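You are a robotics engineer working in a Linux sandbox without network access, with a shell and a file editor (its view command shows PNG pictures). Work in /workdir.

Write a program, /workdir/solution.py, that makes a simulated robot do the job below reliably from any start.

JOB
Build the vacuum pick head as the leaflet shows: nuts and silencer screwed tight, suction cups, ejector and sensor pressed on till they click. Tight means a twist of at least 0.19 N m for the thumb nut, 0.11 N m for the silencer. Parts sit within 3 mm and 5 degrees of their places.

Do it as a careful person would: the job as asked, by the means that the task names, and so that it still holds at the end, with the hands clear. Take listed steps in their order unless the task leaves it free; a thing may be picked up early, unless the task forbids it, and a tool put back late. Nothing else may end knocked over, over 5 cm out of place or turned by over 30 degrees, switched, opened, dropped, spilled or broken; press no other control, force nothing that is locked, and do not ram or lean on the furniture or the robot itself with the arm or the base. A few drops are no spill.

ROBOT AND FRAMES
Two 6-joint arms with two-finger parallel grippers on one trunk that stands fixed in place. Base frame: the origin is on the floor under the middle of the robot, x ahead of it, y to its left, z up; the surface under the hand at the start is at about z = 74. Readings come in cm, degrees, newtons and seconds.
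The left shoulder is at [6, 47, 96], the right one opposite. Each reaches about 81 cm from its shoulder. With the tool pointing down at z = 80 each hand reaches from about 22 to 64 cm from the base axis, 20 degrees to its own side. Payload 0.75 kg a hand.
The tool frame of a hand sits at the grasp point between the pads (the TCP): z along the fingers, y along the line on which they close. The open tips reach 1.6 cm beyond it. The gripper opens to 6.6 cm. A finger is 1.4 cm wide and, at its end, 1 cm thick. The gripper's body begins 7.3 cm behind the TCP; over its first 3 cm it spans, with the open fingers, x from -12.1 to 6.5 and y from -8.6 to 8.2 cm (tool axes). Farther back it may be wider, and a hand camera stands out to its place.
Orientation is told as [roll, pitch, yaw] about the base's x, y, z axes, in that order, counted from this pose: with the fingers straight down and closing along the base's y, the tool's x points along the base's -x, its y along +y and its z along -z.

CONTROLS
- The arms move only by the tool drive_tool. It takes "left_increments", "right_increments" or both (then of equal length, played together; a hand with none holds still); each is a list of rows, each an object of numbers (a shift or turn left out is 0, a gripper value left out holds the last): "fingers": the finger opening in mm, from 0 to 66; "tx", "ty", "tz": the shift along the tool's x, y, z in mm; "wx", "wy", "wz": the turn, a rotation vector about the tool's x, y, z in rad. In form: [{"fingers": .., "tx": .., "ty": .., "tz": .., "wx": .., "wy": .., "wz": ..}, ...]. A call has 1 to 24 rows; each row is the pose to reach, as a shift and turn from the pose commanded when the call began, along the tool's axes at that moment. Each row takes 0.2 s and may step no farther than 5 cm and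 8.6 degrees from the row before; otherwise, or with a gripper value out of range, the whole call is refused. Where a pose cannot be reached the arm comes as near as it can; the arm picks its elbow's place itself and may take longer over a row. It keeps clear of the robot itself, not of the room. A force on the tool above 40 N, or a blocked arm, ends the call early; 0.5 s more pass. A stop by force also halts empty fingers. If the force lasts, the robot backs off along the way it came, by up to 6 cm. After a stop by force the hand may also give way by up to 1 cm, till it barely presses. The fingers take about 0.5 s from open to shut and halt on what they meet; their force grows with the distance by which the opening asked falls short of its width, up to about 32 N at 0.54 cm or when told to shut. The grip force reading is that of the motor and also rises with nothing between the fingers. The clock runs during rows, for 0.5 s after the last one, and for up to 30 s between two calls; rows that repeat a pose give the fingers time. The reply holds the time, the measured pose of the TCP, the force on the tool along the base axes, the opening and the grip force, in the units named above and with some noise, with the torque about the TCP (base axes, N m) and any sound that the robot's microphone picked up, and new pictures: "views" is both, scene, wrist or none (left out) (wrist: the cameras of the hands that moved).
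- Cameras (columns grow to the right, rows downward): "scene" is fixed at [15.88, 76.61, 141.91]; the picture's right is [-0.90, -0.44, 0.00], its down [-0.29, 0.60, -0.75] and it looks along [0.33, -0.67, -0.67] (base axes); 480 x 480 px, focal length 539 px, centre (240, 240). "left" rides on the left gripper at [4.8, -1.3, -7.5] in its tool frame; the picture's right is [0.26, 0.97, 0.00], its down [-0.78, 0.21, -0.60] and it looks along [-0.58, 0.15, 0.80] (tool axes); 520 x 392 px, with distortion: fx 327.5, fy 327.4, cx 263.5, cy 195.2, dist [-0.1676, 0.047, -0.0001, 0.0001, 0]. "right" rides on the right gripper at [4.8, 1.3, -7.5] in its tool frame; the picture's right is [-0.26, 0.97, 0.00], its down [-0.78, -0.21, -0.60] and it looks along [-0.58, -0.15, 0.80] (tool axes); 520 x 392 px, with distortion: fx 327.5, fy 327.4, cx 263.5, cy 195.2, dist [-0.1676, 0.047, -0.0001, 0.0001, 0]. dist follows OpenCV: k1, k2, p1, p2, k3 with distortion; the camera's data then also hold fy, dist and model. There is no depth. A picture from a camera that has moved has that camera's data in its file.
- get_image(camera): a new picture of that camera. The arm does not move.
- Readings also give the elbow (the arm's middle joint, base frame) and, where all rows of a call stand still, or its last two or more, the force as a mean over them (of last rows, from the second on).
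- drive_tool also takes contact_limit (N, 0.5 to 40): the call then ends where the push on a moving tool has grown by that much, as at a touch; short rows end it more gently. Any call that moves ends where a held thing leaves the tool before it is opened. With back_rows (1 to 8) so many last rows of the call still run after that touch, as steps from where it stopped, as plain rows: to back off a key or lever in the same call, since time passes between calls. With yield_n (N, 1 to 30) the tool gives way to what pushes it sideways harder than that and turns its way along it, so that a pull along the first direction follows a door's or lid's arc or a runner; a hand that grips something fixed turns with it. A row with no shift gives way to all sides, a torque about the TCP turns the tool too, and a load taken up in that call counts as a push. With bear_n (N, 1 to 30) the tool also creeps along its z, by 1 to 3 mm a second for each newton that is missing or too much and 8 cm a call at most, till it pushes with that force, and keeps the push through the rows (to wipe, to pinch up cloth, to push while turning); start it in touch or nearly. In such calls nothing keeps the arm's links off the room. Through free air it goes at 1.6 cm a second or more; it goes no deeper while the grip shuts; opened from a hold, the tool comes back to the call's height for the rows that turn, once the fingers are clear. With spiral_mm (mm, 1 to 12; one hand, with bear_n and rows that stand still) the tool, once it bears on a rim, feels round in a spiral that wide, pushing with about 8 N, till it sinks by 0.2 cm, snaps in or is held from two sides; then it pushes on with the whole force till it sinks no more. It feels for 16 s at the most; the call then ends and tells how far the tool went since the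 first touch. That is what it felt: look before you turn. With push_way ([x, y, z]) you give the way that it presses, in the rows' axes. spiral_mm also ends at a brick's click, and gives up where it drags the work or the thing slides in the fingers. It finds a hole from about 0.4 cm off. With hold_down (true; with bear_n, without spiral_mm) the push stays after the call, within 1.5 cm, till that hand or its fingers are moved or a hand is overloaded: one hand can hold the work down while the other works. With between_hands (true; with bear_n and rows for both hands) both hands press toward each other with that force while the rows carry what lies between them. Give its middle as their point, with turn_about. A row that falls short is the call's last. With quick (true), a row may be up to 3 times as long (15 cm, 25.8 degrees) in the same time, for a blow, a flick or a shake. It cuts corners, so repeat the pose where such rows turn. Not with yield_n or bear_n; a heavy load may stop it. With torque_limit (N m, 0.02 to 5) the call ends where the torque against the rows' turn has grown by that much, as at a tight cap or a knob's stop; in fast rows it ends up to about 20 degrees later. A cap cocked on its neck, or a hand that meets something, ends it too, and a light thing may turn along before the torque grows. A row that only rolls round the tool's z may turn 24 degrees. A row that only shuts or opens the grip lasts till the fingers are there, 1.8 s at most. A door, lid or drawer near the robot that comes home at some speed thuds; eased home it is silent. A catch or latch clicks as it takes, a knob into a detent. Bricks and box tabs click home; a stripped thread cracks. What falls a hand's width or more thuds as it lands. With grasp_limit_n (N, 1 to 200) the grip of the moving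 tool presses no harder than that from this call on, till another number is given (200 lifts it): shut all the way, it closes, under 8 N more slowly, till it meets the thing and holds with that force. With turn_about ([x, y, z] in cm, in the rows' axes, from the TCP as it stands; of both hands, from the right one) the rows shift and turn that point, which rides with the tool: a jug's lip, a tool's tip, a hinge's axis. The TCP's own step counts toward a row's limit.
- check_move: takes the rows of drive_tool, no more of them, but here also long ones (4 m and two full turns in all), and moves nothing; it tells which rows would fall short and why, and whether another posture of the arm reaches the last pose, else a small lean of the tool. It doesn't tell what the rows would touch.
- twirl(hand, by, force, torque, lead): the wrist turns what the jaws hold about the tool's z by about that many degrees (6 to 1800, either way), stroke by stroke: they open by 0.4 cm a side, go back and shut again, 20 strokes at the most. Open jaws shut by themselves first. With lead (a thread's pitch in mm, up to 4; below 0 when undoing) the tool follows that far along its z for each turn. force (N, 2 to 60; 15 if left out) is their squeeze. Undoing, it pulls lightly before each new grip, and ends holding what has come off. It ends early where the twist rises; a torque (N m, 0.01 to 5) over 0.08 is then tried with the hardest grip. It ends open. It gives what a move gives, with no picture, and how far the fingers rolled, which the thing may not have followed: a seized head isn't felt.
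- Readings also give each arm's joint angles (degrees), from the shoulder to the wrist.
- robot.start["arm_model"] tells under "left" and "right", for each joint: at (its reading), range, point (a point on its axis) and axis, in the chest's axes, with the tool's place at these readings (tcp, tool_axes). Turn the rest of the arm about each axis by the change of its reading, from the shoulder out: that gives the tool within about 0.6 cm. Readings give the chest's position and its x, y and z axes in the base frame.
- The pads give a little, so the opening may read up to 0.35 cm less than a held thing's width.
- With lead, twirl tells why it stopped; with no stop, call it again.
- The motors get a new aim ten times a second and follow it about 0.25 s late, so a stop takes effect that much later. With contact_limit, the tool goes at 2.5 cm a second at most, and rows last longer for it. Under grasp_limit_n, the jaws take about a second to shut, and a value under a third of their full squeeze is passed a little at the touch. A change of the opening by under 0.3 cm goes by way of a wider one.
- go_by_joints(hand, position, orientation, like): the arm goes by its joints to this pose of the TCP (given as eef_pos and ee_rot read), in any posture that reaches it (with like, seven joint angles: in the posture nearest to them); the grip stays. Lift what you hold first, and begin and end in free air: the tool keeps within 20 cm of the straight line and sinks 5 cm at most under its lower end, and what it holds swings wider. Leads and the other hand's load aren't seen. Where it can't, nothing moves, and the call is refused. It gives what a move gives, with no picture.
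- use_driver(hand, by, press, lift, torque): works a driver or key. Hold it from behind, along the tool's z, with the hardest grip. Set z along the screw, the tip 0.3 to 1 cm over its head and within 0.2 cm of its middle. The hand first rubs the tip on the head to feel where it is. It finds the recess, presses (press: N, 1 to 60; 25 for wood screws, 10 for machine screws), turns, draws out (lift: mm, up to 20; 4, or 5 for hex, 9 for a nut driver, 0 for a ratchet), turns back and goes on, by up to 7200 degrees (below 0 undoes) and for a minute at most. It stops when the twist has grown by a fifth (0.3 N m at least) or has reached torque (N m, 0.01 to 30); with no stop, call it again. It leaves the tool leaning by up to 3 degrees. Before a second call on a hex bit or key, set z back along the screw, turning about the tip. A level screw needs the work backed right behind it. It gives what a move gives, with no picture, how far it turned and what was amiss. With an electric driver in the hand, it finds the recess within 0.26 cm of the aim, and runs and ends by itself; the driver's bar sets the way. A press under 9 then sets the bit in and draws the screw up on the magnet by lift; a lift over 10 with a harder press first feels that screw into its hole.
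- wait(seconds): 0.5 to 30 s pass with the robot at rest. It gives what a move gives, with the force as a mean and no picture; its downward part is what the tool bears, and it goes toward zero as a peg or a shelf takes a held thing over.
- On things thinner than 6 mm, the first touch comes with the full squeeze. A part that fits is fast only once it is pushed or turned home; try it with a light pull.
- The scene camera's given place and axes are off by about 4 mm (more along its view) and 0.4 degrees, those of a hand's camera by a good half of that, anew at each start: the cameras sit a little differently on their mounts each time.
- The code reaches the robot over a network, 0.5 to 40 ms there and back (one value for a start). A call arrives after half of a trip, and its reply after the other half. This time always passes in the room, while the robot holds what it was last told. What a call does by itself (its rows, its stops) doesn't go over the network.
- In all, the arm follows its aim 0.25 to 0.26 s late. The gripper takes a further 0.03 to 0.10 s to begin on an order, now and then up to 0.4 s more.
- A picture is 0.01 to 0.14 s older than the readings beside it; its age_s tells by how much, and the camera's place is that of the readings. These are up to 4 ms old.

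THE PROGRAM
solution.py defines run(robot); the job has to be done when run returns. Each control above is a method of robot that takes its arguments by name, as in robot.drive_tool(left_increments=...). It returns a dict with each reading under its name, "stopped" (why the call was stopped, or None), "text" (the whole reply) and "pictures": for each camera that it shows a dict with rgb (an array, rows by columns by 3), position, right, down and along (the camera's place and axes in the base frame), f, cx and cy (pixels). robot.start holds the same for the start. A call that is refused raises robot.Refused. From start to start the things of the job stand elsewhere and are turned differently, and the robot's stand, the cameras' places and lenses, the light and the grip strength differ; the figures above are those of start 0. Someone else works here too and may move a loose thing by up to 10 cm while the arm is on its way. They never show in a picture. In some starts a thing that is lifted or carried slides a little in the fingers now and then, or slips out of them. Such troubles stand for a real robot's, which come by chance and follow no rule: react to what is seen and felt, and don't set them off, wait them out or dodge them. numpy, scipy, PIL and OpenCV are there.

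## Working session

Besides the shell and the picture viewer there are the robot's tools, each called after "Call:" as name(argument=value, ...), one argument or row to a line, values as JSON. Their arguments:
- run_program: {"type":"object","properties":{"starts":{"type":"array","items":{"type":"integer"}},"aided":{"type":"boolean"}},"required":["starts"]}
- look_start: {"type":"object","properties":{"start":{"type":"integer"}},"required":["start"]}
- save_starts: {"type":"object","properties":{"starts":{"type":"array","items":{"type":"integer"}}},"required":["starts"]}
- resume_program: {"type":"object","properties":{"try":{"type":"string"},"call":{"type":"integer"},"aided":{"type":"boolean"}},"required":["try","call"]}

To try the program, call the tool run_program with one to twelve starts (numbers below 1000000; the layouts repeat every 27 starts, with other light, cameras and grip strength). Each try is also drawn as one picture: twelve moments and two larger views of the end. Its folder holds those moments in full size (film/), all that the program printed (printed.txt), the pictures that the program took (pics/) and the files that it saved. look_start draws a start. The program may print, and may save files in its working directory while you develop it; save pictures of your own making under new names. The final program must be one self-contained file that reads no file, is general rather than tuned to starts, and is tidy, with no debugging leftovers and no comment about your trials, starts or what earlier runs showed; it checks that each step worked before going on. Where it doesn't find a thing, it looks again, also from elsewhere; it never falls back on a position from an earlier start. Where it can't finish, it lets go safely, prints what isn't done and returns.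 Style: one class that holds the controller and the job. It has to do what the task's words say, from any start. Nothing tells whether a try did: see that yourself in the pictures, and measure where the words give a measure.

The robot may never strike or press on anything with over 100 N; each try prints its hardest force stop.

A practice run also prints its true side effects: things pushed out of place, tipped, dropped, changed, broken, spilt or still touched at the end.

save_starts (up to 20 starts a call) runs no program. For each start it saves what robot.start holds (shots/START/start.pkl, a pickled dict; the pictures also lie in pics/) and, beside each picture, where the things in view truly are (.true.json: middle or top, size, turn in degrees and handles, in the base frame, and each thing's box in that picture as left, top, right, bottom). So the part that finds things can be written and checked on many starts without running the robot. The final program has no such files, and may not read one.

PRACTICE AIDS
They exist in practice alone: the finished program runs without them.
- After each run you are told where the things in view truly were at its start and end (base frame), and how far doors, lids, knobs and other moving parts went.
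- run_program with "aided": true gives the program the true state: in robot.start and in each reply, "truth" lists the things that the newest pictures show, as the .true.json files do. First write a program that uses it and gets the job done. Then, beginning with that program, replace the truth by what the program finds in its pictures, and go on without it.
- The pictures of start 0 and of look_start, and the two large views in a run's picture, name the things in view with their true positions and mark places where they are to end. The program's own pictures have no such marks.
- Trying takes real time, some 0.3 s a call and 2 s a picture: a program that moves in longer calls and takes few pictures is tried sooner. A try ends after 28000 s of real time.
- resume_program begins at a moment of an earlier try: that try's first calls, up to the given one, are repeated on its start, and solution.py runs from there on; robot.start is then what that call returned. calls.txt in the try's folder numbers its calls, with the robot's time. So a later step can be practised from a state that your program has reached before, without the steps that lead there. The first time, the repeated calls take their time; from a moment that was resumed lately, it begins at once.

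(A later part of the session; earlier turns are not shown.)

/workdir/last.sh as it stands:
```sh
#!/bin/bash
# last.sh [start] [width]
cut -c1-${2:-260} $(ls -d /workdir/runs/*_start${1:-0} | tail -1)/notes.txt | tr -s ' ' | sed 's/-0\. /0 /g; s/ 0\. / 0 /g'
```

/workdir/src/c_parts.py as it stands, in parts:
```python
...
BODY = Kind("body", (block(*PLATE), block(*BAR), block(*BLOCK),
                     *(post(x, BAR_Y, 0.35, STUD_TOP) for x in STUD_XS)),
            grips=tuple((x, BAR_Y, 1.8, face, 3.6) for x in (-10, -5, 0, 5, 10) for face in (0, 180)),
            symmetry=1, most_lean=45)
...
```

```bash
cd /workdir && ./last.sh 0 210
```

```text
[3] body [ 9.2 -3.6] -84.0 0.21034968
[28] body [41.6 2.8] 78.0 0.8602279
[67] calibrated 14 [0.92 1.33 0.42 1.79 0.83 0.82 1.36 1.24 1.88 1.4 2.01 1.37 1.08 0.97] [43.02 2.85] 78.85 [array([-0.17, 0.21, -0.45, 0.37, -0.67, 2.13]), array([ 0.55, 0 , -0.05, -1.43, -1.23, 3.12
[67] CK cal clock 126.3 cpu 17
[93] body [-0.01 -0.02 -0.03] 55 0.95
[93] survey lea(80,11,0.0 m0.59) ste(46,32,-0.0 m1.00) fit(41,-27,-0.1 m0.98) str(53,-35,-0.0 m0.89) str(53,-35,1.1 m0.86) eje(56,-6,-0.0 m1.00) cup(31,13,0.0 m0.97) sen(31,-14,0.0 m0.97) cup(27,22,0.0 m0.96) n
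[98] inspect stem [29.43 -0.01 76.55] ste(29,-0,0.1 m0.92)
[98] FETCH stem right cost 0.3 lean 0/0 grip [0. 0 3.7] -> seat
[100] sight stem [ 0.04 0.05 -0.11] 0.4 79 1.0
[105] sight stem [0.02 0.05 0.01] 0.3 43 0.47
[105] at grasp [0.06 0.07 0.03] true-est [-0.41 -0.05 0.03] tilt 0/1
[106] shut 1.07 1.2
[110] load 0.37 [ 0.1 -0.01 -0.22] 14 0.7 H [-0.06 0 3.67] true-est [-0.38 -0.08 0.16] tilt 1/0
[110] body [ 0.07 0.03 -0.01] 175 0.99
[113] peck [-0.04 -0.03 0.37] [ 0.03 0.01 -0.42] 
[114] push 5 0 0.08 
[115] push 9 0 0.08 
[120] body [ 0 0 -0.] 306 0.97
[120] sits stem [ 0.03 -0.06 -0.07] [np.float64(0.82), np.float64(0.8), np.float64(0.27)] 94 true [-7.51 -2.78 4. ] tilt 0 yaw 174
[120] CK 0 clock 205.2 cpu 35
[125] inspect stem [26.82 30.74 76.65] ste(27,31,0.0 m0.95) cup(27,22,0.0 m0.82)
[125] FETCH stem left cost 0.9 lean 15/15 grip [0.09 0.09 3.68] -> seat
[127] sight stem [-0.07 -0.12 -0.12] 0.5 93 0.96
[130] sight stem [0.02 0.04 0.16] 0.1 76 0.66
[130] at grasp [-0.04 0.01 0.21] true-est [-0.31 0.01 -0.05] tilt 0/0
[131] shut 1.07 1.2
[135] load -0.58 [-0.17 0.01 0.47] 17 0.44 H [ 0.87 0 3.38] true-est [-0.4 0.04 0 ] tilt 1/0
[135] body [-0.03 -0.04 0.03] 104 0.98
[138] peck [ 0 0 0.29] [-0.08 0.11 -0.4 ] 
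[139] push 5 0 0.19 
[140] push 9 0 -0.39 
[145] body [-0.02 0.05 0.03] 285 0.99
[145] sits stem [-0.02 -0.05 -0.02] [np.float64(0.91), np.float64(0.9), np.float64(0.63)] 91 true [-2.51 -2.83 4. ] tilt 0 yaw 285
[145] CK 1 clock 240.0 cpu 38
[149] inspect stem [36.64 45.84 76.59] ste(37,46,-0.0 m0.92)
[149] FETCH stem left cost 0.5 lean 8/7 grip [-0.02 0.06 3.7 ] -> seat
[151] sight stem [ 0.01 -0.11 -0.13] 0.4 87 0.99
[154] sight stem [0.03 0.01 0.08] 0.3 83 0.82
[154] at grasp [ 0.06 -0.05 0.08] true-est [-0.44 0.09 0.06] tilt 0/0
[155] shut 1.08 1.2
[159] load -0.17 [ 0.03 -0.01 -0.06] 15 0.6 H [ 0.36 0 3.59] true-est [-0.45 0.1 0.09] tilt 1/1
[159] body [ 0.01 -0.02 -0.05] 177 0.98
[165] peck [-0.14 0.05 0.02] [-0.03 -0.09 -0.23] 
[170] peck [ 0.01 -0.01 0.48] [0 0.02 -0.08] 
[176] peck [0.02 0.02 0.21] [-0.06 0.09 -0.59] 
[177] push 5 0 -0.09 
[178] push 9 0 -0.09 
[183] body [-0.01 0.01 0.04] 203 1.0
[183] sits stem [ 0.02 -0.02 -0.02] [np.float64(0.61), np.float64(0.61), np.float64(0.25)] 70 true [ 2.57 -2.76 4. ] tilt 0 yaw 358
[183] CK 2 clock 286.8 cpu 43
[187] inspect stem [57.37 16.79 76.52] ste(57,17,0.1 m0.92) cup(62,12,-0.0 m0.87)
[187] FETCH stem left cost 0.4 lean 8/8 grip [-0.06 0.03 3.7 ] -> seat
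[189] sight stem [ 0.02 -0.05 -0.08] 0.2 72 0.83
[193] sight stem [0.06 0.01 0 ] 0.2 59 0.58
[193] at grasp [0 -0.02 0.09] true-est [-0.45 -0.01 0.01] tilt 0/1
[194] shut 1.03 1.2
[198] load -0.62 [ 0.03 -0.01 -0.1 ] 15 0.71 H [ 0.38 0 3.59] true-est [-0.44 0.04 0.03] tilt 1/0
[198] body [ 0.07 -0.03 -0.07] 153 0.99
[203] peck [-0.04 -0.01 0.38] [ 0.2 -0.12 0.04] 
[207] peck [0.03 0.04 0.29] [ 0.11 -0.02 -0.11] 
[210] peck [-0.01 -0.02 0.28] [-0.01 -0.01 -0.06] 
[213] load 0.39 [ 0.02 -0.01 -0.05] 14 0.67 H [ 0.41 -0.01 3.49] true-est [-0.32 -0.01 -0.04] tilt 1/1
[213] body [-0.01 0 0.02] 155 0.99
[216] peck [-0.03 -0.03 0.27] [-0.02 0.06 -0.3 ] 
[217] push 5 0 0.05 
[218] push 9 0 0.05 
[223] body [ 0.05 -0.01 -0.04] 189 0.98
[223] sits stem [-0.01 -0.01 0 ] [np.float64(0.88), np.float64(0.62), np.float64(0.3)] 102 true [ 7.57 -2.81 4. ] tilt 0 yaw 126
[223] CK 3 clock 337.2 cpu 48
[228] inspect strip [ 53.05 -34.72 75.52] str(53,-35,1.1 m0.83)
[228] FETCH strip right cost 3.9 lean 15/15 grip [2.32 0 1.71] -> seat
[230] sight strip [-0.03 0.06 0.04] 0.7 115 0.96
[234] sight strip [-0.02 -0.03 0.08] 0.7 117 0.99
[234] at grasp [-0.07 0.02 0.04] true-est [-0.41 -0.03 0 ] tilt 0/1
[235] shut 2.73 2.8
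[240] load -4.64 [-0.06 -0.02 0.39] 88 0.97 H [ 1.87 0 2.21] true-est [-0.35 0.17 -0.64] tilt 5/0
[240] body [-0.1 -0.01 0.06] 70 1.0
[246] peck [ 0.01 0 0.01] [-0.11 -0.2 -0.83] 
[247] push 4 2.04 1.92 
[248] push 4 1.12 0.96 
[249] push 4 0.16 0.24 
[250] push 5 0 0.24 
[251] push 9 0 0.24 
[257] body [ 0.07 0.08 -0.02] 218 1.0
[257] sits strip [-0.03 0 -0.09] [np.float64(0.92), np.float64(0.43), np.float64(0.26)] 72 true [-0.07 -2.76 3.3 ] tilt 0 yaw 0
[257] CK 4 clock 390.1 cpu 51
[262] inspect nut [ 29.46 -34.91 74.75] nut(29,-35,0.0 m0.85)
[262] FETCH nut right cost 1.6 lean 0/0 grip [0. 0 2.2] -> seat
[264] sight nut [0.01 0.02 0.05] 0.0 84 0.84
[267] sight nut [ 0.02 -0.04 -0.05] 0.2 88 0.88
[267] at grasp [-0.01 0.09 0 ] true-est [-0.36 0.04 -0.07] tilt 0/0
[268] shut 2.43 2.5
[272] load 0.02 [ 0.03 -0.01 -0.02] 72 0.97 H [0.01 0 2.2 ] true-est [-0.3 0.02 -0.01] tilt 0/0
[272] body [-0.02 -0.01 0.03] 92 0.97
[275] peck [ 0.02 -0.04 0.38] [-0.1 -0.12 -0.3 ] 
[282] shut 2.41 2.5
[283] stroke 182 True -0.06 true [-12.39 -2.82 9. ] tilt 0 yaw 91
[287] shut 2.44 2.5
[299] tighten -9 0.07 0.02 
[301] shut 2.48 2.5
[302] stroke 481 False 0.07 true [-12.39 -2.82 9. ] tilt 0 yaw 91
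[304] shut 2.44 2.5
[305] stroke 780 False 0.05 true [-12.39 -2.82 9. ] tilt 0 yaw 91
[307] shut 2.46 2.5
[308] stroke 1079 False 0.05 true [-12.39 -2.82 9. ] tilt 0 yaw 91
[310] shut 2.45 2.5
[311] stroke 1378 False 0.02 true [-12.39 -2.82 9. ] tilt 0 yaw 91
[313] shut 2.49 2.5
[314] stroke 1677 False 0.04 true [-12.39 -2.82 9. ] tilt 0 yaw 91
[316] shut 2.48 2.5
[317] stroke 1977 False 0.0 true [-12.39 -2.82 9. ] tilt 0 yaw 91
[319] shut 2.47 2.5
[320] stroke 2207 True -0.05 true [-12.39 -2.82 9. ] tilt 0 yaw 91
[324] shut 2.43 2.5
[342] tighten 9 0.32 0.06 
[347] body [-1.35 -0.06 0.21] 150 0.96
[347] sits nut [ 0 -0.01 -0.01] [np.float64(0.89), np.float64(0.9), np.float64(0.61)] 82 true [-12.4 -2.74 4.4 ] tilt 0 yaw 31
[347] CK 5 clock 544.9 cpu 53
[351] inspect nut [ 50.14 -18.14 74.67] nut(50,-18,0.0 m0.79)
[351] SHIFT nut right cost 6.2 lean 0/0 grip [0. 0 2.2] -> (array([29.6, 0 , 74. ]), np.float64(1.0))
[353] sight nut [-0.05 -0.01 0.05] 0.0 86 0.86
[357] sight nut [ 0.03 -0.01 -0.03] 0.2 92 0.92
[357] at grasp [-0.06 0 -0.03] true-est [-0.37 -0.04 -0.08] tilt 0/0
[358] shut 2.39 2.5
[362] load 1.04 [ 0.05 0 -0.04] 63 0.88 H [ 0.05 0 2.23] true-est [-0.25 0.07 -0.11] tilt 1/1
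[365] placed [0.08 0.05 0.12] [29.6 0 74. ]
[372] inspect nut [29.68 0.05 74.75] nut(30,0,0.1 m0.92)
[372] FETCH nut left cost 1.5 lean 0/0 grip [0. 0 2.2] -> seat
[375] sight nut [-0.01 0.11 -0.01] 0.0 89 0.89
[381] sight nut [ 0.02 -0.03 -0.04] 0.1 100 0.99
[381] at grasp [-0.16 0.04 -0.11] true-est [-0.32 -0.14 -0.13] tilt 0/0
[382] shut 2.45 2.5
[386] load -0.04 [-0.01 0 0.04] 78 0.98 H [ 0.18 0 2.31] true-est [-0.32 -0.05 -0.09] tilt 1/1
[386] body [ 0.03 -0.08 -0.04] 99 0.96
[389] peck [0.01 0.06 0.24] [-0.02 0.04 -0.41] 
[396] shut 2.48 2.5
[397] stroke 150 True -0.03 true [12.23 -2.72 9.1 ] tilt 1 yaw 327
[401] shut 2.46 2.5
[431] tighten 45 0.08 0.02 
[433] shut 2.48 2.5
[434] stroke 450 False 0.05 true [12.23 -2.72 9.1 ] tilt 1 yaw 327
[436] shut 2.42 2.5
[437] stroke 749 False 0.04 true [12.23 -2.72 9.1 ] tilt 1 yaw 327
[439] shut 2.47 2.5
[440] stroke 1048 False 0.09 true [12.23 -2.72 9.1 ] tilt 1 yaw 327
[442] shut 2.51 2.5
[443] stroke 1348 False 0.02 true [12.23 -2.72 9.1 ] tilt 1 yaw 327
[445] shut 2.49 2.5
[446] stroke 1647 False 0.02 true [12.23 -2.72 9.1 ] tilt 1 yaw 327
[448] shut 2.48 2.5
[449] stroke 1947 False -0.02 true [12.23 -2.72 9.1 ] tilt 1 yaw 327
[451] shut 2.5 2.5
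[452] stroke 2212 True -0.07 true [12.23 -2.72 9.1 ] tilt 1 yaw 327
[456] shut 2.43 2.5
[463] tighten -24 0.29 0.02 
[468] body [-0.42 0.27 -0.17] 77 0.99
[468] sits nut [ 0 0.03 -0.01] [np.float64(0.75), np.float64(0.73), np.float64(0.33)] 75 true [12.37 -2.89 4.4 ] tilt 0 yaw 307
[468] CK 6 clock 736.7 cpu 60
[473] inspect silencer [ 70.91 -22.18 76.26] sil(71,-22,0.0 m0.62)
[473] SHIFT silencer right cost 6.5 lean 30/30 grip [-0.22 -0.12 3.43] -> (array([25.6, 10. , 74. ]), np.float64(1.0))
[475] sight silencer [ 0.12 -0.03 -0.08] 0.4 91 0.71
[479] sight silencer [-0.31 -0.07 0.12] 0.2 112 0.85
[479] at grasp [-0.21 -0.12 0.29] true-est [-0.31 0 -0.13] tilt 0/1
[482] sight silencer [-0.05 -0.01 0.01] 0.2 105 0.8
[482] at grasp [-0.09 0.02 -0.1 ] true-est [-0.26 0.01 -0.14] tilt 0/1
[483] shut 2.36 2.5
[488] load -1.7 [-0.29 -0.01 0.31] 60 0.88 H [1.6 0 3.19] true-est [-0.11 0.15 -0.21] tilt 1/1
[492] placed [0.35 0.29 1.44] [25.6 10. 74. ]
[499] inspect silencer [25.95 10.29 76.25] cup(31,12,0.2 m0.87)
[499] SETBACK the silencer is not where it was
[525] body [-0.09 0.04 0.07] 323 1.0
[525] survey lea(80,11,0.0 m0.75) ste(46,32,-0.1 m1.00) fit(41,-27,-0.1 m0.95) str(53,-35,-0.0 m0.81) eje(55,-6,0.0 m0.98) cup(31,13,-0.0 m0.97) cup(37,32,0.1 m0.94) cup(27,22,0.1 m0.92) cup(62,12,-0.0 m0.86) s
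[529] inspect silencer [25.92 10.58 76.3 ] cup(31,13,0.1 m0.88) sil(26,11,0.1 m0.79)
[529] FETCH silencer left cost 0.3 lean 0/0 grip [0. 0 3.5] -> seat
[531] sight silencer [ 0.06 -0.05 -0.05] 0.4 115 0.95
[537] sight silencer [ 0.07 -0.05 -0.12] 0.6 129 0.96
[537] at grasp [ 0.06 -0.02 -0.27] true-est [-0.42 0.01 0.04] tilt 0/1
[540] sight silencer [0. 0.03 0.02] 0.2 124 0.91
[540] at grasp [ 0.05 -0.01 0.05] true-est [-0.43 -0.02 0.02] tilt 0/1
[541] shut 2.34 2.5
[545] load 0.13 [0.01 0.01 0.01] 85 0.97 H [-0.06 0 3.45] true-est [-0.39 0.03 0.09] tilt 1/0
[545] body [-0.01 -0.02 0.01] 109 0.96
[548] peck [ 0.01 -0.04 0.19] [0 0.04 -0.11] 
[553] peck [-0.05 -0.04 0.16] [-0.02 0 -0.18] 
[556] peck [0.05 0 0.32] [-0.01 0.05 -0.37] 
[563] shut 2.4 2.5
[564] stroke 449 False -0.01 true [0.06 3.3 8.4 ] tilt 1 yaw 255
[566] shut 2.39 2.5
[567] stroke 749 False 0.02 true [0.06 3.3 8.4 ] tilt 1 yaw 255
[569] shut 2.38 2.5
[570] stroke 1048 False 0.01 true [0.06 3.3 8.4 ] tilt 1 yaw 255
[572] shut 2.4 2.5
[573] stroke 1227 True -0.13 true [0.06 3.3 8.4 ] tilt 1 yaw 255
[577] shut 2.35 2.5
[580] tighten -36 0.21 0.02 
[585] body [-0.79 -0.11 -0.07] 160 1.0
[585] sits silencer [-0.01 0.02 0.51] [np.float64(0.89), np.float64(0.89), np.float64(0.89)] 73 true [0. 3.3 4. ] tilt 0 yaw 112
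[587] body [ 0.18 -0.02 -0.01] 350 0.99
[587] sits silencer [ 0 -0.04 0.07] [np.float64(0.82), np.float64(0.81), np.float64(0.79)] 189 true [0. 3.3 4. ] tilt 0 yaw 112
[587] CK 7 clock 909.6 cpu 76
[592] inspect ejector [55.43 -5.78 75.61] eje(55,-6,0.1 m0.98)
[592] FETCH ejector right cost 2.5 lean 23/23 grip [-0.12 -0.46 3.55] -> seat
[594] sight ejector [ 0.01 0.12 -0.01] 0.1 48 0.71
[599] sight ejector [-0.04 -0.08 -0.04] 0.1 44 0.66
[599] at grasp [ 0.14 0.03 -0.01] true-est [-0.28 -0.13 -0.02] tilt 0/0
[600] shut 1.76 1.9
[604] load 0.02 [ 0.02 -0.01 -0.04] 33 1.0 H [-1.09 0 3.47] true-est [-0.34 -0.1 -0.05] tilt 2/1
[604] body [-0.04 0 0.02] 67 0.96
[608] peck [-0.04 0.01 0.38] [-0.04 0.01 -0.35] 
[609] push 4 0.2 0.52 
[610] push 3 0 0.44 
[611] push 6 0 0.36 
[612] push 9 0 -0.01 heard: snap
[617] body [-0.25 -0.05 -0.06] 105 0.92
[617] sits ejector [0 0.02 0.01] [np.float64(0.8), np.float64(0.79), np.float64(0.42)] 71 true [-5.45 3.28 2.6 ] tilt 0 yaw 300
[617] CK 8 clock 949.1 cpu 78
[621] inspect sensor [ 30.79 -14.16 75.63] sen(31,-14,0.0 m0.97)
[621] FETCH sensor left cost 1.9 lean 23/22 grip [ 0.48 0 3.45] -> seat
[625] sight sensor [-0.13 0.13 0.12] 2.6 133 0.94
[629] sight sensor [ 0.02 -0.02 -0.06] 0.4 128 0.89
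[629] at grasp [ 0.04 -0.06 0.02] true-est [-0.26 -0.05 -0.14] tilt 0/3
[630] shut 2.11 2.2
[634] load 0.01 [ 0.02 0 -0.01] 93 0.92 H [0.79 0 3.36] true-est [-0.27 -0.07 -0.08] tilt 3/0
[634] body [0.31 0.03 0.09] 68 0.99
[640] peck [0. 0.08 0.16] [-0.05 -0.01 -0.26] 
[641] push 3 0 0.16 
[642] push 6 0 0.07 heard: snap
[647] body [-0.02 0.03 -0.05] 179 0.93
[647] sits sensor [0. 0.04 0.08] [np.float64(0.69), np.float64(0.69), np.float64(0.33)] 81 true [5.56 3.34 3.2 ] tilt 0 yaw 0
[647] CK 9 clock 986.8 cpu 81
[651] inspect cup [30.88 12.57 75.01] cup(31,13,-0.0 m0.64) cup(27,22,-0.0 m0.57)
[651] FETCH cup right cost 3.4 lean 15/15 grip [-0.23 -0.23 2.61] -> seat
[656] sight cup [0.02 0.02 0 ] 0.0 71 0.9
[659] sight cup [-0.01 0 0.1 ] 0.1 69 0.85
[659] at grasp [0.15 0.02 0.21] true-est [-0.27 -0.14 -0.14] tilt 0/0
[664] sight cup [-0.04 -0.08 0.08] 0.1 75 0.95
[664] at grasp [0.13 0.13 0.29] true-est [-0.23 -0.07 -0.22] tilt 0/0
[665] shut 2.15 2.3
[669] load -0.59 [-0.04 -0.01 0.05] 22 0.55 H [0.22 0 2.31] true-est [-0.26 0.05 0.09] tilt 1/0
[669] body [0.09 0 0.01] 90 0.99
[672] peck [-0.07 0.02 0.31] [-0.17 -0.17 -0.65] heard: snap 
[677] body [-0.17 -0.04 -0.01] 105 0.99
[677] sits cup [-0.02 -0.01 -0.04] [np.float64(0.98), np.float64(0.98), np.float64(0.98)] 49 true [-7.45 -2.78 7. ] tilt 0 yaw 344
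[677] CK 10 clock 1034.1 cpu 89
[682] inspect cup [36.55 32.4 75.04] cup(37,32,0.0 m0.97)
[682] FETCH cup left cost 3.0 lean 15/15 grip [0. 0.32 2.61] -> seat
[685] sight cup [0. 0 0.] 0.0 0 0.0
[685] SETBACK the cup is not where it was
[713] body [0.01 0.06 0.01] 176 0.93
[713] survey lea(80,11,0.0 m0.77) ste(46,32,-0.1 m1.00) fit(41,-27,-0.1 m0.97) str(53,-35,-0.1 m0.83) cup(38,38,-0.0 m0.91) cup(27,22,0.0 m0.88) cup(62,12,-0.0 m0.78)
[718] inspect cup [37.64 38.33 74.95] cup(38,38,0.0 m0.56)
[718] FETCH cup left cost 3.0 lean 15/15 grip [0 -0.32 2.61] -> seat
[720] sight cup [-0.03 0.01 0.08] 0.0 73 0.96
[724] sight cup [-0.02 -0.07 0.04] 0.0 67 0.83
[724] at grasp [-0.12 0.09 0.09] true-est [-0.37 0.06 -0.19] tilt 0/0
[725] shut 2.11 2.3
[729] load -0.33 [-0.05 0 -0.21] 20 0.49 H [0.48 0 2.51] true-est [-0.2 -0.1 0.14] tilt 0/0
[729] body [0.04 0 0.01] 43 0.98
[732] peck [0.04 0.02 0.5 ] [-0.16 0.11 -0.48] 
[733] push 3 0 -0.02 heard: snap
[738] body [ 0.04 -0.02 0.01] 155 1.0
[738] sits cup [-0.04 0.04 0 ] [np.float64(0.94), np.float64(0.96), np.float64(0.96)] 49 true [-2.5 -2.79 7. ] tilt 0 yaw 327
[738] CK 11 clock 1115.0 cpu 100
[742] inspect cup [27.12 22.14 74.96] cup(27,22,0.1 m0.97)
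[742] FETCH cup left cost 2.0 lean 8/8 grip [0.12 0.12 2.64] -> seat
[744] sight cup [0. 0.01 0.03] 0.0 86 1.0
[749] sight cup [0.01 0.06 0.05] 0.1 77 0.99
[749] at grasp [ 0.01 -0.01 0.1 ] true-est [-0.35 -0.16 -0.21] tilt 0/0
[750] shut 2.14 2.3
[754] load -1.31 [-0.08 0.03 0.27] 31 0.72 H [0.16 0 2.54] true-est [-0.34 -0.06 -0.17] tilt 0/0
[754] body [ 0.09 -0.02 -0.03] 79 0.95
[760] peck [-0.04 -0.02 0.3 ] [-0.09 0.26 -0.1 ] 
[766] peck [-0.06 0.02 0.45] [-0.07 0.21 -0.13] 
[772] peck [0.07 0.01 0.24] [-0.12 0.08 -0.68] heard: snap 
[777] body [-0.15 -0.04 0.02] 144 0.89
[777] sits cup [0. 0.01 0.01] [np.float64(0.97), np.float64(0.97), np.float64(0.97)] 31 true [ 2.54 -2.77 7. ] tilt 0 yaw 13
[777] CK 12 clock 1158.7 cpu 103
[781] inspect cup [61.59 12.46 74.92] cup(62,12,0.0 m0.96)
[781] FETCH cup left cost 3.7 lean 23/23 grip [-0.48 0 2.55] -> seat
[784] sight cup [0. 0.05 0 ] 0.0 94 1.0
[787] sight cup [0.01 0.01 0.1 ] 0.1 99 1.0
[787] at grasp [-0.13 0.08 0.14] true-est [-0.37 -0.06 -0.2 ] tilt 0/0
[788] shut 2.12 2.3
[793] load -0.07 [ 0.19 -0.01 -0.45] 41 0.62 H [-0.4 0 2.4] true-est [-0.31 -0.05 0.4 ] tilt 0/1
[793] body [ 0.06 0 -0.06] 60 1.0
[796] peck [-0.01 -0.02 0.32] [-0.1 0 -0.46] heard: snap 
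[801] body [0.01 0.08 0.03] 161 0.96
[801] sits cup [-0.03 0.01 -0.06] [np.float64(1.0), np.float64(1.0), np.float64(1.0)] 48 true [ 7.57 -2.65 7. ] tilt 0 yaw 279
[801] CK 13 clock 1194.4 cpu 105
[802] real 1722 s, cpu 105 s
```

View /workdir/runs/024_start0/film.png

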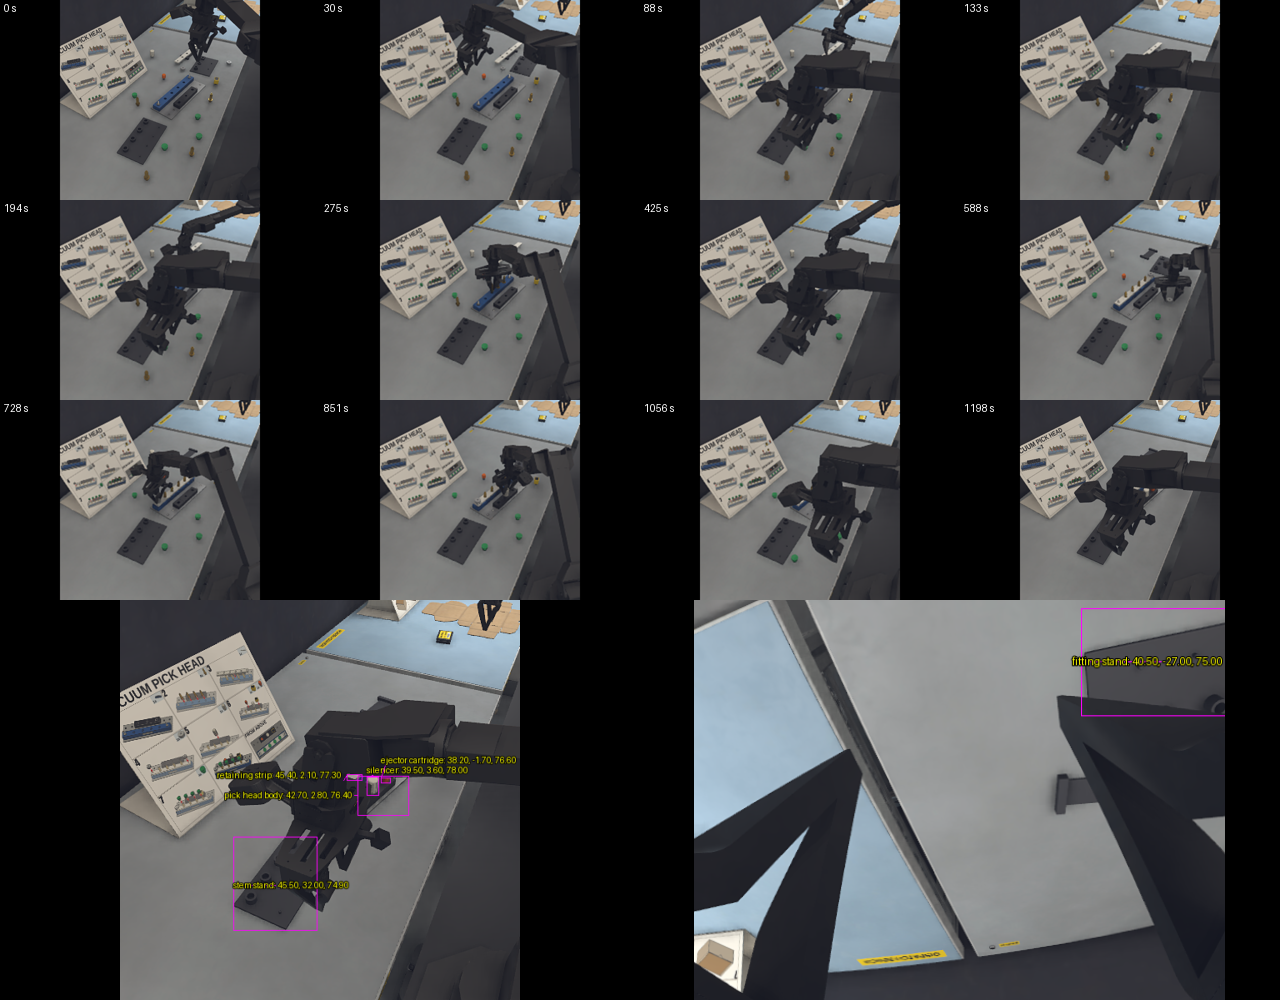

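```bash
cd /workdir && cat > brief.sh <<'EOF'
#!/bin/bash
# brief.sh START [width]: only the main events
./last.sh $1 ${2:-170} | grep -E "SETBACK|STOP|SOUND|SHIFT|BODY|SWEEP|Trace|Error|real|CK|calibrated|no clear|dragged" | sed 's/np.float64//g; s/array//g' | awk '/CK/{printf "%s%s ", $1, $3; c=1; next}{if(c)print ""; c=0; print}'
EOF
chmod +x brief.sh; ./brief.sh 11; echo; ./brief.sh 6
```

```text
[72] calibrated 14 [1.05 1.44 1.56 1.49 3.05 1.69 1.4 1.03 1.2 2.24 1.97 1.71 1.44 1.1 ] [37.75 -6.99] -91.49 [([-1.4 , 0.16, -0.03, 3.54, -0.31, -1.06]), (
[72]cal [125]0 [163]1 [187]2 [222]3 [255]4 
[260] SHIFT nut left cost 6.6 lean 8/8 grip [-0.12 0.12 2.19] -> (([25.6, 0 , 74. ]), (1.0))
[365]5 [426]the [543]6 [604]7 [632]8 [658]9 [791]the [852]10 [876]11 [1021]the 
[1063] SHIFT cup left cost 17.5 lean 142/37 grip [0. 0.76 0.41] -> (([26.53, 9.33, 75.11]), (0.0))
[1066]the [1166]the [1230]12 
[1234] SHIFT cup left cost 17.3 lean 142/37 grip [-0.38 0.66 0.41] -> (([25.87, 10.67, 75.11]), (0.0))
[1250]the 
[1284] SHIFT cup left cost 17.3 lean 142/37 grip [0.2 0.74 0.41] -> (([26.27, 10.67, 75.11]), (0.0))
[1295]the 
[1328] SHIFT cup left cost 17.5 lean 142/37 grip [-0.38 0.66 0.41] -> (([25.87, 10.67, 75.11]), (0.0))
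[1331]the 
[1360] SHIFT cup left cost 16.7 lean 142/38 grip [-0.2 0.74 0.41] -> (([27.87, 10.67, 75.11]), (0.0))
[1367]the [1421]the [1474]the 
[1487] real 3307 s, cpu 302 s

[40] calibrated 14 [1.91 1.51 2.04 1.94 1.61 1.67 1.56 1.15 1.44 1.27 0.97 2.16 0.97 1.11] [40.09 -6.48] -110.05 [([-0.28, -0.28, 0.26, -0.58, -0.81, -1.69]), 
[40]cal [91]0 [118]1 [144]2 [174]3 [215]4 
[221] SHIFT nut right cost 8.5 lean 38/37 grip [-0.76 0 1.94] -> (([30., 0., 74.]), (1.0))
[239] SOUND ['heard: thud']
[345]5 [345]no [370]the [396]no [422]no [447]the [473]no [499]no 
[500] real 1105 s, cpu 104 s
```

```bash
cd /workdir && sed -i "s#awk '/CK/#awk '/ CK /#" brief.sh; ./last.sh 11 200 | awk -F'[][]' '$2>=366 && $2<=470 || $2>=659 && $2<=860 || $2>=877 && $2<=1200' | grep -v "  body\|^.[0-9]*. body\| shut" | cut -c1-190 | sed 's/np.float64//g'
```

```text
[370] inspect nut [ 59.23 -23.46 74.68] nut(59,-23,0.0 m0.92) sen(52,-25,0.8 t85 m0.83) sil(66,-18,1.0 t81 m0.55)
[370] FETCH nut right cost 1.7 lean 0/0 grip [0. 0 2.2] -> seat
[372] sight nut [-0.04 -0.01 -0.01] 0.1 93 0.92
[375] sight nut [ 0.07 0.02 -0.1 ] 0.2 93 0.93
[375] at grasp [ 0.13 0 -0.22] true-est [0.06 0.01 0.02] tilt 0/0
[380] sight nut [0 -0.03 0.01] 0.1 82 0.81
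[380] at grasp [0.26 0.09 0.48] true-est [0.06 0.04 0.01] tilt 0/0
[385] load 0.16 [ 0 0 0.01] 76 0.96 H [-0.28 0 1.71] true-est [0.09 0.06 0.1 ] tilt 1/0
[388] peck [-0.02 0.02 0.27] [ 0.01 -0.06 -0.2 ] 
[391] peck [-0.06 0.05 0.41] [-0.01 -0.16 -0.06] 
[394] peck [-0.02 0.01 0.36] [ 0 -0.04 -0.16] 
[397] load 0.34 [ 0.01 -0.01 0 ] 76 0.96 H [-0.28 0 1.71] true-est [0.1 0.08 0.01] tilt 1/0
[400] peck [ 0.04 -0.06 0.34] [-0.08 -0.06 -0.18] 
[405] peck [0.01 0.04 0.38] [-0.05 -0.17 -0.14] 
[411] peck [0.11 0.06 0.45] [-0.1 0.02 -0.17] 
[415] peck [-0.03 0 0.34] [-0.11 -0.11 -0.07] 
[419] peck [0.03 0.07 0.35] [ 0.12 0.1 -0.06] 
[422] peck [-0.03 -0.01 0.36] [-0.03 -0.05 -0.07] 
[425] peck [0.07 0.02 0.46] [-0.01 -0.01 -0.09] 
[426] SETBACK the nut does not go home
[428] load 0.23 [ 0 0 0.01] 78 0.99 H [-0.28 0 1.71] true-est [ 0.16 0.07 -0.01] tilt 1/0
[430] load 0.6 [ 0.01 -0.01 0 ] 78 0.99 H [-0.28 0 1.71] true-est [0.17 0.05 0.07] tilt 0/0
[432] placed [ 0.04 -0.01 -0.03] [ 25.6 -10. 74. ]
[463] survey lea(75,0,0.0 m0.73) ste(46,27,-0.1 m0.99) fit(40,-32,-0.2 m0.88) str(53,-35,-0.1 m0.83) cup(31,12,-0.0 m1.00) eje(35,-45,-0.1 m1.00) sen(52,-25,0.0 m0.99) cup(56,19,-0.0 m0.99) 
[468] inspect nut [ 25.7 -10.08 74.7 ] nut(26,-10,0.1 m0.94)
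[468] FETCH nut right cost 1.5 lean 0/0 grip [0. 0 2.2] -> seat
[470] sight nut [ 0.01 0.03 -0.02] 0.1 95 0.95
[663] inspect cup [31.11 11.82 74.95] cup(31,12,0.8 t56 m0.56)
[663] FETCH cup right cost 3.8 lean 15/41 grip [0. 0.32 2.61] -> seat
[667] sight cup [-0.2 -0.02 0.01] 2.0 39 0.41
[674] sight cup [ 0.31 0.02 -0.04] 1.2 13 0.15
[674] at grasp [-0.05 -0.08 -0.06] true-est [-0.12 -0.06 -0.41] tilt 0/56
[679] load -1.74 [-0.11 0 0.11] 30 0.49 H [-0.31 0 2.66] true-est [-0.07 0.27 0.02] tilt 55/1
[682] peck [-0.06 -0.02 0.51] [ 0.08 -0.02 -0.34] 
[683] push 3 0 0.15 
[684] push 6 0 0.15 
[685] push 9 0 0.12 
[686] push 12 0 0.05 
[687] push 15 0 -0.14 
[688] push 18 0 -0.82 
[689] push 22 0 -0.63 
[693] peck [ 0.01 -0.02 0.52] [-0.04 -0.28 -0.54] 
[694] push 3 0 0.04 
[695] push 6 0 -0.0 
[696] push 9 0 -0.12 
[697] push 12 0 -0.51 
[698] push 15 0 -0.53 
[699] push 18 0 -0.57 
[700] push 22 0 -0.6 
[704] peck [0. 0.05 0.25] [-0.1 -0.23 -0.53] 
[705] push 3 0 0.04 
[706] push 6 0 0.02 
[707] push 9 0 0.0 
[708] push 12 0 -0.07 
[709] push 15 0 -0.19 
[710] push 18 0 -0.58 
[711] push 22 0 -0.66 
[714] load -1.82 [-0.26 -0.01 0.32] 32 0.49 H [-0.42 0 2.77] true-est [-0.09 0.4 0.68] tilt 81/0
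[720] peck [-0.03 0 0.05] [ 0.11 0.01 -0.41] 
[721] push 3 0 -0.46 
[722] push 6 0 -0.4 
[723] push 9 0 -0.15 
[724] push 12 0 -0.45 
[725] push 15 0 -0.57 
[726] push 18 0 -0.7 
[727] push 22 0 -1.14 
[731] peck [0.05 0.04 0.31] [-0.15 0.03 -0.81] 
[732] push 3 0 -0.27 
[733] push 6 0 0.23 
[734] push 9 0 -0.55 
[735] push 12 0 -0.47 
[736] push 15 0 -0.47 
[737] push 18 0 -0.49 
[738] push 22 0 -0.49 
[742] peck [ 0.03 -0.01 0.46] [ 0.04 -0.05 -0.54] 
[743] push 3 0 -0.19 
[744] push 6 0 -0.18 
[745] push 9 0 -0.72 
[746] push 12 0 -0.56 
[747] push 15 0 -0.79 
[748] push 18 0 -0.68 
[749] push 22 0 -0.85 
[752] peck [-0.02 -0.02 0.27] [-0.17 -0.24 -0.88] 
[753] push 3 0 -0.5 
[754] push 6 0 -0.56 
[755] push 9 0 -0.65 
[756] push 12 0 -0.87 
[757] push 15 0 -0.68 
[758] push 18 0 -1.49 
[759] push 22 0 -1.15 
[762] peck [0.01 0.03 0.2 ] [-0.15 -0.19 -0.51] 
[763] push 3 0 -0.05 
[764] push 6 0 -0.3 
[765] push 9 0 -0.52 
[766] push 12 0 -0.87 
[767] push 15 0 -0.75 
[768] push 18 0 -0.86 
[769] push 22 0 -0.82 
[772] peck [ 0.06 -0.05 0.33] [-0.1 -0.12 -0.76] 
[773] push 3 0 -0.42 
[774] push 6 0 -0.34 
[775] push 9 0 -0.21 
[776] push 12 0 -0.5 
[777] push 15 0 -0.6 
[778] push 18 0 -1.47 
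[779] push 22 0 -1.18 
[783] peck [-0.08 -0.01 0.38] [ 0 -0.25 -0.75] 
[784] push 3 0 -0.31 
[785] push 6 0 -0.28 
[786] push 9 0 -0.45 
[787] push 12 0 -0.7 
[788] push 15 0 -0.86 
[789] push 18 0 -0.55 
[790] push 22 0 -1.0 
[791] SETBACK the cup does not go home
[793] load 0.19 [-0.05 -0.04 0.11] 25 0.41 H [-0.68 -0.01 3.09] true-est [-0.27 0.44 1.11] tilt 82/2
[795] load -1.21 [-0.14 -0.04 0.24] 28 0.44 H [-0.73 -0.04 3.19] true-est [-0.2 -0.38 1.19] tilt 83/0
[797] placed [0 0.1 -0.22] [ 25.2 -10. 74. ]
[828] survey lea(75,-0,0.0 m0.75) ste(46,27,-0.1 m0.96) fit(40,-32,-0.1 m0.97) str(53,-35,-0.1 m0.77) cup(51,34,0.5 m0.89) cup(56,19,-0.0 m0.86) cup(48,40,-0.2 m0.76) cup(25,-11,0.7 t69 m0.6
[832] inspect cup [50.67 33.56 75.46] cup(51,34,0.5 m0.92) cup(48,40,-0.1 m0.72)
[832] FETCH cup left cost 2.0 lean 0/0 grip [0. 0 2.65] -> seat
[834] sight cup [-0.06 -0.01 0.11] 0.0 85 1.0
[837] sight cup [ 0.01 0.04 -0.02] 0.1 78 0.98
[837] at grasp [ 0.03 -0.05 -0.01] true-est [ 0.01 0 -0.07] tilt 0/0
[842] load 2.97 [ 0.14 -0.01 -0.11] 44 0.92 H [-0.03 0 2.66] true-est [ 0.15 -0.11 -0.07] tilt 1/1
[847] peck [0 0.06 0.18] [-0.09 0.17 -0.41] heard: snap 
[852] sits cup [-0.01 0.01 0 ] [(0.93), (0.93), (0.93)] 26 true [-7.5 -2.86 7. ] tilt 0 yaw 42
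[852] CK 10 clock 1296.2 cpu 114
[856] inspect cup [55.82 19.24 74.9 ] cup(56,19,-0.0 m0.94)
[856] FETCH cup left cost 2.0 lean 8/7 grip [-0.16 0 2.64] -> seat
[858] sight cup [-0.11 0.01 0.14] 0.0 84 1.0
[880] inspect cup [48.29 39.63 74.86] cup(49,40,0.6 t54 m0.55)
[880] FETCH cup left cost 4.3 lean 38/17 grip [0. 0.76 2.39] -> seat
[882] sight cup [ 0.05 -0.07 0.07] 6.9 72 0.86
[888] sight cup [ 0.06 0.01 -0.1 ] 2.9 54 0.59
[888] at grasp [ 0.01 -0.06 -0.21] true-est [-0.54 -0.2 -0.17] tilt 0/55
[894] load 2.95 [ 0.19 0.01 -0.08] 20 0.29 H [-0.9 0 2.56] true-est [ 0.57 -0.14 0.24] tilt 54/1
[897] peck [0.05 0.05 0.31] [-0.05 0.13 -0.38] 
[898] push 3 0 0.13 
[899] push 6 0 0.15 
[900] push 9 0 0.13 
[901] push 12 0 0.14 
[902] push 15 0 0.13 
[903] push 18 0 0.14 
[904] push 22 0 -0.2 
[910] peck [0.07 0.02 0.43] [-0.05 -0.01 -0.41] 
[911] push 3 0 0.16 
[912] push 6 0 0.15 
[913] push 9 0 0.14 
[914] push 12 0 0.12 
[915] push 15 0 0.08 
[916] push 18 0 0.06 
[917] push 22 0 -0.08 
[921] peck [-0.05 0.01 0.41] [-0.01 0.09 -0.35] 
[922] push 3 0 0.23 
[923] push 6 0 0.18 
[924] push 9 0 0.16 
[925] push 12 0 0.14 
[926] push 15 0 0.15 
[927] push 18 0 0.15 
[928] push 22 0 0.13 
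[931] load 0.23 [ 0.09 -0.02 -0.15] 25 0.42 H [-0.9 0 2.56] true-est [ 0.5 -0.15 0.31] tilt 60/2
[937] peck [0 0.07 0.08] [ 0.03 -0.01 -0.21] 
[938] push 3 0 0.29 
[939] push 6 0 0.3 
[940] push 9 0 0.27 
[941] push 12 0 0.22 
[942] push 15 0 0.19 
[943] push 18 0 0.14 
[944] push 22 0 0.07 
[948] peck [ 0 -0.02 0.35] [ 0.08 0.05 -0.31] 
[949] push 3 0 0.19 
[950] push 6 0 0.1 
[951] push 9 0 0.08 
[952] push 12 0 -0.06 
[953] push 15 0 -1.25 
[954] push 18 0 -0.55 
[955] push 22 0 -0.19 
[960] peck [ 0.02 -0.01 0.46] [-0.11 0.26 -0.34] 
[961] push 3 0 0.21 
[962] push 6 0 0.12 
[963] push 9 0 0.12 
[964] push 12 0 0.11 
[965] push 15 0 0.12 
[966] push 18 0 0.18 
[967] push 22 0 0.2 
[973] peck [-0.03 0 0.53] [-0.03 0.04 -0.34] 
[974] push 3 0 0.18 
[975] push 6 0 0.21 
[976] push 9 0 0.16 
[977] push 12 0 0.15 
[978] push 15 0 0.18 
[979] push 18 0 0.17 
[980] push 22 0 0.13 
[987] peck [0.06 0.07 0.12] [-0.09 -0.09 -0.32] 
[988] push 3 0 0.2 
[989] push 6 0 0.08 
[990] push 9 0 -0.01 
[991] push 12 0 -0.19 
[992] push 15 0 -0.08 
[993] push 18 0 0.05 
[994] push 22 0 0.1 
[999] peck [-0.01 0.02 0.31] [-0.02 0.02 -0.39] 
[1000] push 3 0 0.17 
[1001] push 6 0 0.16 
[1002] push 9 0 0.14 
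[1003] push 12 0 0.11 
[1004] push 15 0 0.11 
[1005] push 18 0 0.06 
[1006] push 22 0 -0.4 
[1013] peck [ 0.08 -0.12 0.41] [-0.02 0.03 -0.38] 
[1014] push 3 0 0.09 
[1015] push 6 0 -0.02 
[1016] push 9 0 -0.11 
[1017] push 12 0 0.01 
[1018] push 15 0 0.03 
[1019] push 18 0 -0.09 
[1020] push 22 0 -1.1 
[1021] SETBACK the cup does not go home
[1023] load -1.58 [ 0.12 -0.01 -0.08] 39 0.64 H [-0.81 -0.02 2.41] true-est [ 0.56 -0.18 0.38] tilt 61/6
[1025] load 2.09 [ 0.01 0 0.09] 34 0.56 H [-0.69 -0.03 2.32] true-est [0.31 0.29 0.17] tilt 55/2
[1029] placed [-0.15 -0.72 5.2 ] [27.2 10. 74. ]
[1058] survey lea(85,-1,0.0 m0.59) ste(45,27,-0.1 m1.00) fit(40,-32,-0.1 m0.95) str(53,-35,-0.1 m0.84) cup(25,6,-0.0 m1.00) cup(25,-11,0.7 t70 m0.87) sil(68,12,1.6 t92 m0.60)
[1063] inspect cup [24.94 6.13 74.95] cup(25,6,1.9 t180 m0.67)
[1063] SHIFT cup left cost 17.5 lean 142/37 grip [0. 0.76 0.41] -> (array([26.53, 9.33, 75.11]), (0.0))
[1065] sight cup [-0.04 0 0.09] 2.6 90 0.73
[1066] SETBACK the arm does not come to its pose
[1094] survey lea(75,0,0.0 m0.72) ste(45,27,-0.1 m1.00) fit(40,-32,-0.1 m0.97) str(53,-35,-0.1 m0.83) cup(25,-11,0.7 t72 m0.71) cup(25,6,1.9 t180 m0.70)
[1098] inspect cup [ 24.84 -10.54 74.97] cup(25,-11,0.8 t71 m0.59)
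[1098] FETCH cup left cost 5.0 lean 45/26 grip [0. 0.88 2.28] -> seat
[1102] sight cup [0.05 0.25 0.14] 1.0 91 1.0
[1106] sight cup [ 0.01 -0.01 -0.05] 2.0 60 0.68
[1106] at grasp [-0.03 0.11 -0.03] true-est [ 0.1 -0.21 -0.11] tilt 71/71
[1111] load -1.87 [-0.04 0 0.01] 50 0.85 H [-0.98 0 2.27] true-est [ 0.33 -0.04 -0.25] tilt 3/0
[1117] peck [0.11 0.04 0.42] [ 0.07 -0.09 0.3 ] 
[1124] peck [ 0.15 -0.05 0.35] [ 0.15 -0.05 0.35] 
[1130] peck [0.01 0.06 0.25] [0.08 0.07 0.15] 
[1133] load -1.24 [-0.02 0 -0.02] 48 0.81 H [-0.98 0 2.27] true-est [ 0.26 -0.06 -0.24] tilt 2/0
[1136] peck [ 0.03 -0.04 0.36] [ 0.13 -0.03 0.03] 
[1139] peck [-0.02 -0.04 0.39] [-0.01 -0.09 0.04] 
[1145] peck [0.2 0.15 0.39] [0.2 0.14 0.39] 
[1149] peck [-0.04 -0.07 0.58] [ 0.13 -0.04 0.21] 
[1152] peck [ 0.02 -0.07 0.49] [ 0.1 -0.02 0.17] 
[1158] peck [0.22 0.23 0.6 ] [0.18 0.09 0.63] 
[1165] peck [-0.04 0.06 0.18] [ 0.13 -0.16 0.12] 
[1166] SETBACK the cup does not go home
[1168] load -1.43 [-0.1 0.02 0.13] 44 0.76 H [-0.98 0 2.27] true-est [ 0.24 -0.01 -0.27] tilt 6/1
[1170] load 0.01 [0 0.02 0.03] 48 0.84 H [-1.08 0.02 2.4 ] true-est [ 0.08 -0.05 -0.05] tilt 7/5
[1174] placed [ 0.97 -1.49 8.25] [25.2 -2. 74. ]
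```

```bash
cd /workdir && ./last.sh 6 330 | awk -F'[][]' '$2>=215 && $2<=250 || $2>=340 || /survey/' | grep -v "  body\|^.[0-9]*. body\| shut" | sed 's/np.float64//g'
```

```text
[65] survey lea(84,6,0.0 m0.86) ste(51,27,-0.1 m0.98) fit(45,-33,-0.1 m0.94) str(58,-39,-0.0 m0.93) str(58,-33,1.1 t4 m0.91) cup(58,8,-0.1 m0.99) cup(57,-7,0.0 m0.99) ste(40,17,-0.0 m0.97) eje(52,-29,-0.1 m0.96) cup(61,41,-0.0 m0.92) sen(36,-46,-0.0 m0.92) ste(54,3,0.0 m0.91) cup(58,18,-0.0 m0.90) ste(31,18,-0.0 m0.87) ste(32,25
[215] sits strip [ 0.01 -0.02 0.03] [(0.93), (0.25), (0.42)] 69 true [-0.02 -2.88 3.3 ] tilt 0 yaw 0
[215] CK 4 clock 361.6 cpu 52
[221] inspect nut [ 74.68 -31.64 74.72] nut(75,-31,-0.0 m0.89) sil(69,-25,0.1 m0.77)
[221] SHIFT nut right cost 8.5 lean 38/37 grip [-0.76 0 1.94] -> (array([30., 0., 74.]), (1.0))
[224] sight nut [-0.11 -0.02 0.02] 0.1 95 0.94
[227] sight nut [0.02 0.04 0.05] 0.1 97 0.96
[227] at grasp [0.06 0 0.03] true-est [ 0.34 0.55 -0.11] tilt 0/0
[233] load 2.31 [ 0 -0.01 0.1 ] 87 0.99 H [-0.63 0 1.98] true-est [ 0.21 0.45 -0.04] tilt 3/4
[237] placed [0.36 0.74 6.69] [30. 0 74.]
[239] SOUND ['heard: thud']
[244] inspect nut [30.36 0.74 74.75] nut(30,1,0.1 m0.94)
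[244] FETCH nut left cost 1.5 lean 0/0 grip [0. 0 2.2] -> seat
[248] sight nut [-0.02 0.08 0.03] 0.0 95 0.94
[340] tighten -12 0.3 0.05 
[345] sits nut [0 -0.03 -0.01] [(0.89), (0.89), (0.41)] 89 true [-12.35 -2.9 4.4 ] tilt 0 yaw 261
[345] CK 5 clock 584.1 cpu 59
[345] SETBACK no nut is to be seen
[370] SETBACK the body is not to be seen
[396] survey lea(84,6,0.0 m0.84) ste(51,27,-0.1 m1.00) fit(45,-33,-0.1 m0.94) str(58,-39,-0.1 m0.82) eje(52,-29,-0.0 m1.00) cup(58,18,-0.1 m0.99) sen(36,-46,-0.1 m0.98) cup(58,8,-0.0 m0.98) cup(56,-7,0.1 m0.96) cup(61,41,-0.1 m0.94) sil(70,-25,-0.0 m0.68)
[396] SETBACK no nut is to be seen
[422] survey lea(84,6,0.0 m0.85) ste(51,26,-0.1 m0.95) fit(45,-33,-0.1 m0.94) str(58,-39,-0.1 m0.82) eje(52,-29,-0.1 m0.99) cup(56,-7,0.1 m0.99) cup(58,8,-0.1 m0.98) cup(61,41,-0.0 m0.93) cup(58,18,-0.0 m0.93) sen(36,-46,-0.0 m0.91) sil(70,-25,-0.0 m0.74)
[422] SETBACK no nut is to be seen
[447] SETBACK the body is not to be seen
[473] survey lea(84,6,0.0 m0.81) ste(51,27,-0.1 m1.00) fit(45,-33,-0.1 m0.95) str(58,-39,-0.1 m0.80) cup(58,18,-0.1 m0.99) sen(36,-46,-0.1 m0.98) cup(58,8,-0.0 m0.98) eje(52,-29,0.0 m0.97) cup(61,41,-0.1 m0.92) cup(57,-7,-0.0 m0.91) sil(70,-25,-0.1 m0.75)
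[473] SETBACK no nut is to be seen
[499] survey lea(84,6,0.0 m0.85) ste(51,26,-0.1 m1.00) fit(45,-33,-0.1 m0.94) str(58,-39,-0.1 m0.83) eje(52,-29,-0.1 m1.00) cup(58,8,-0.1 m0.98) cup(57,-7,-0.0 m0.96) cup(58,18,-0.0 m0.95) cup(61,41,-0.0 m0.95) sen(36,-46,-0.0 m0.91) sil(70,-25,0.0 m0.64)
[499] SETBACK no nut is to be seen
[500] real 1105 s, cpu 104 s
```

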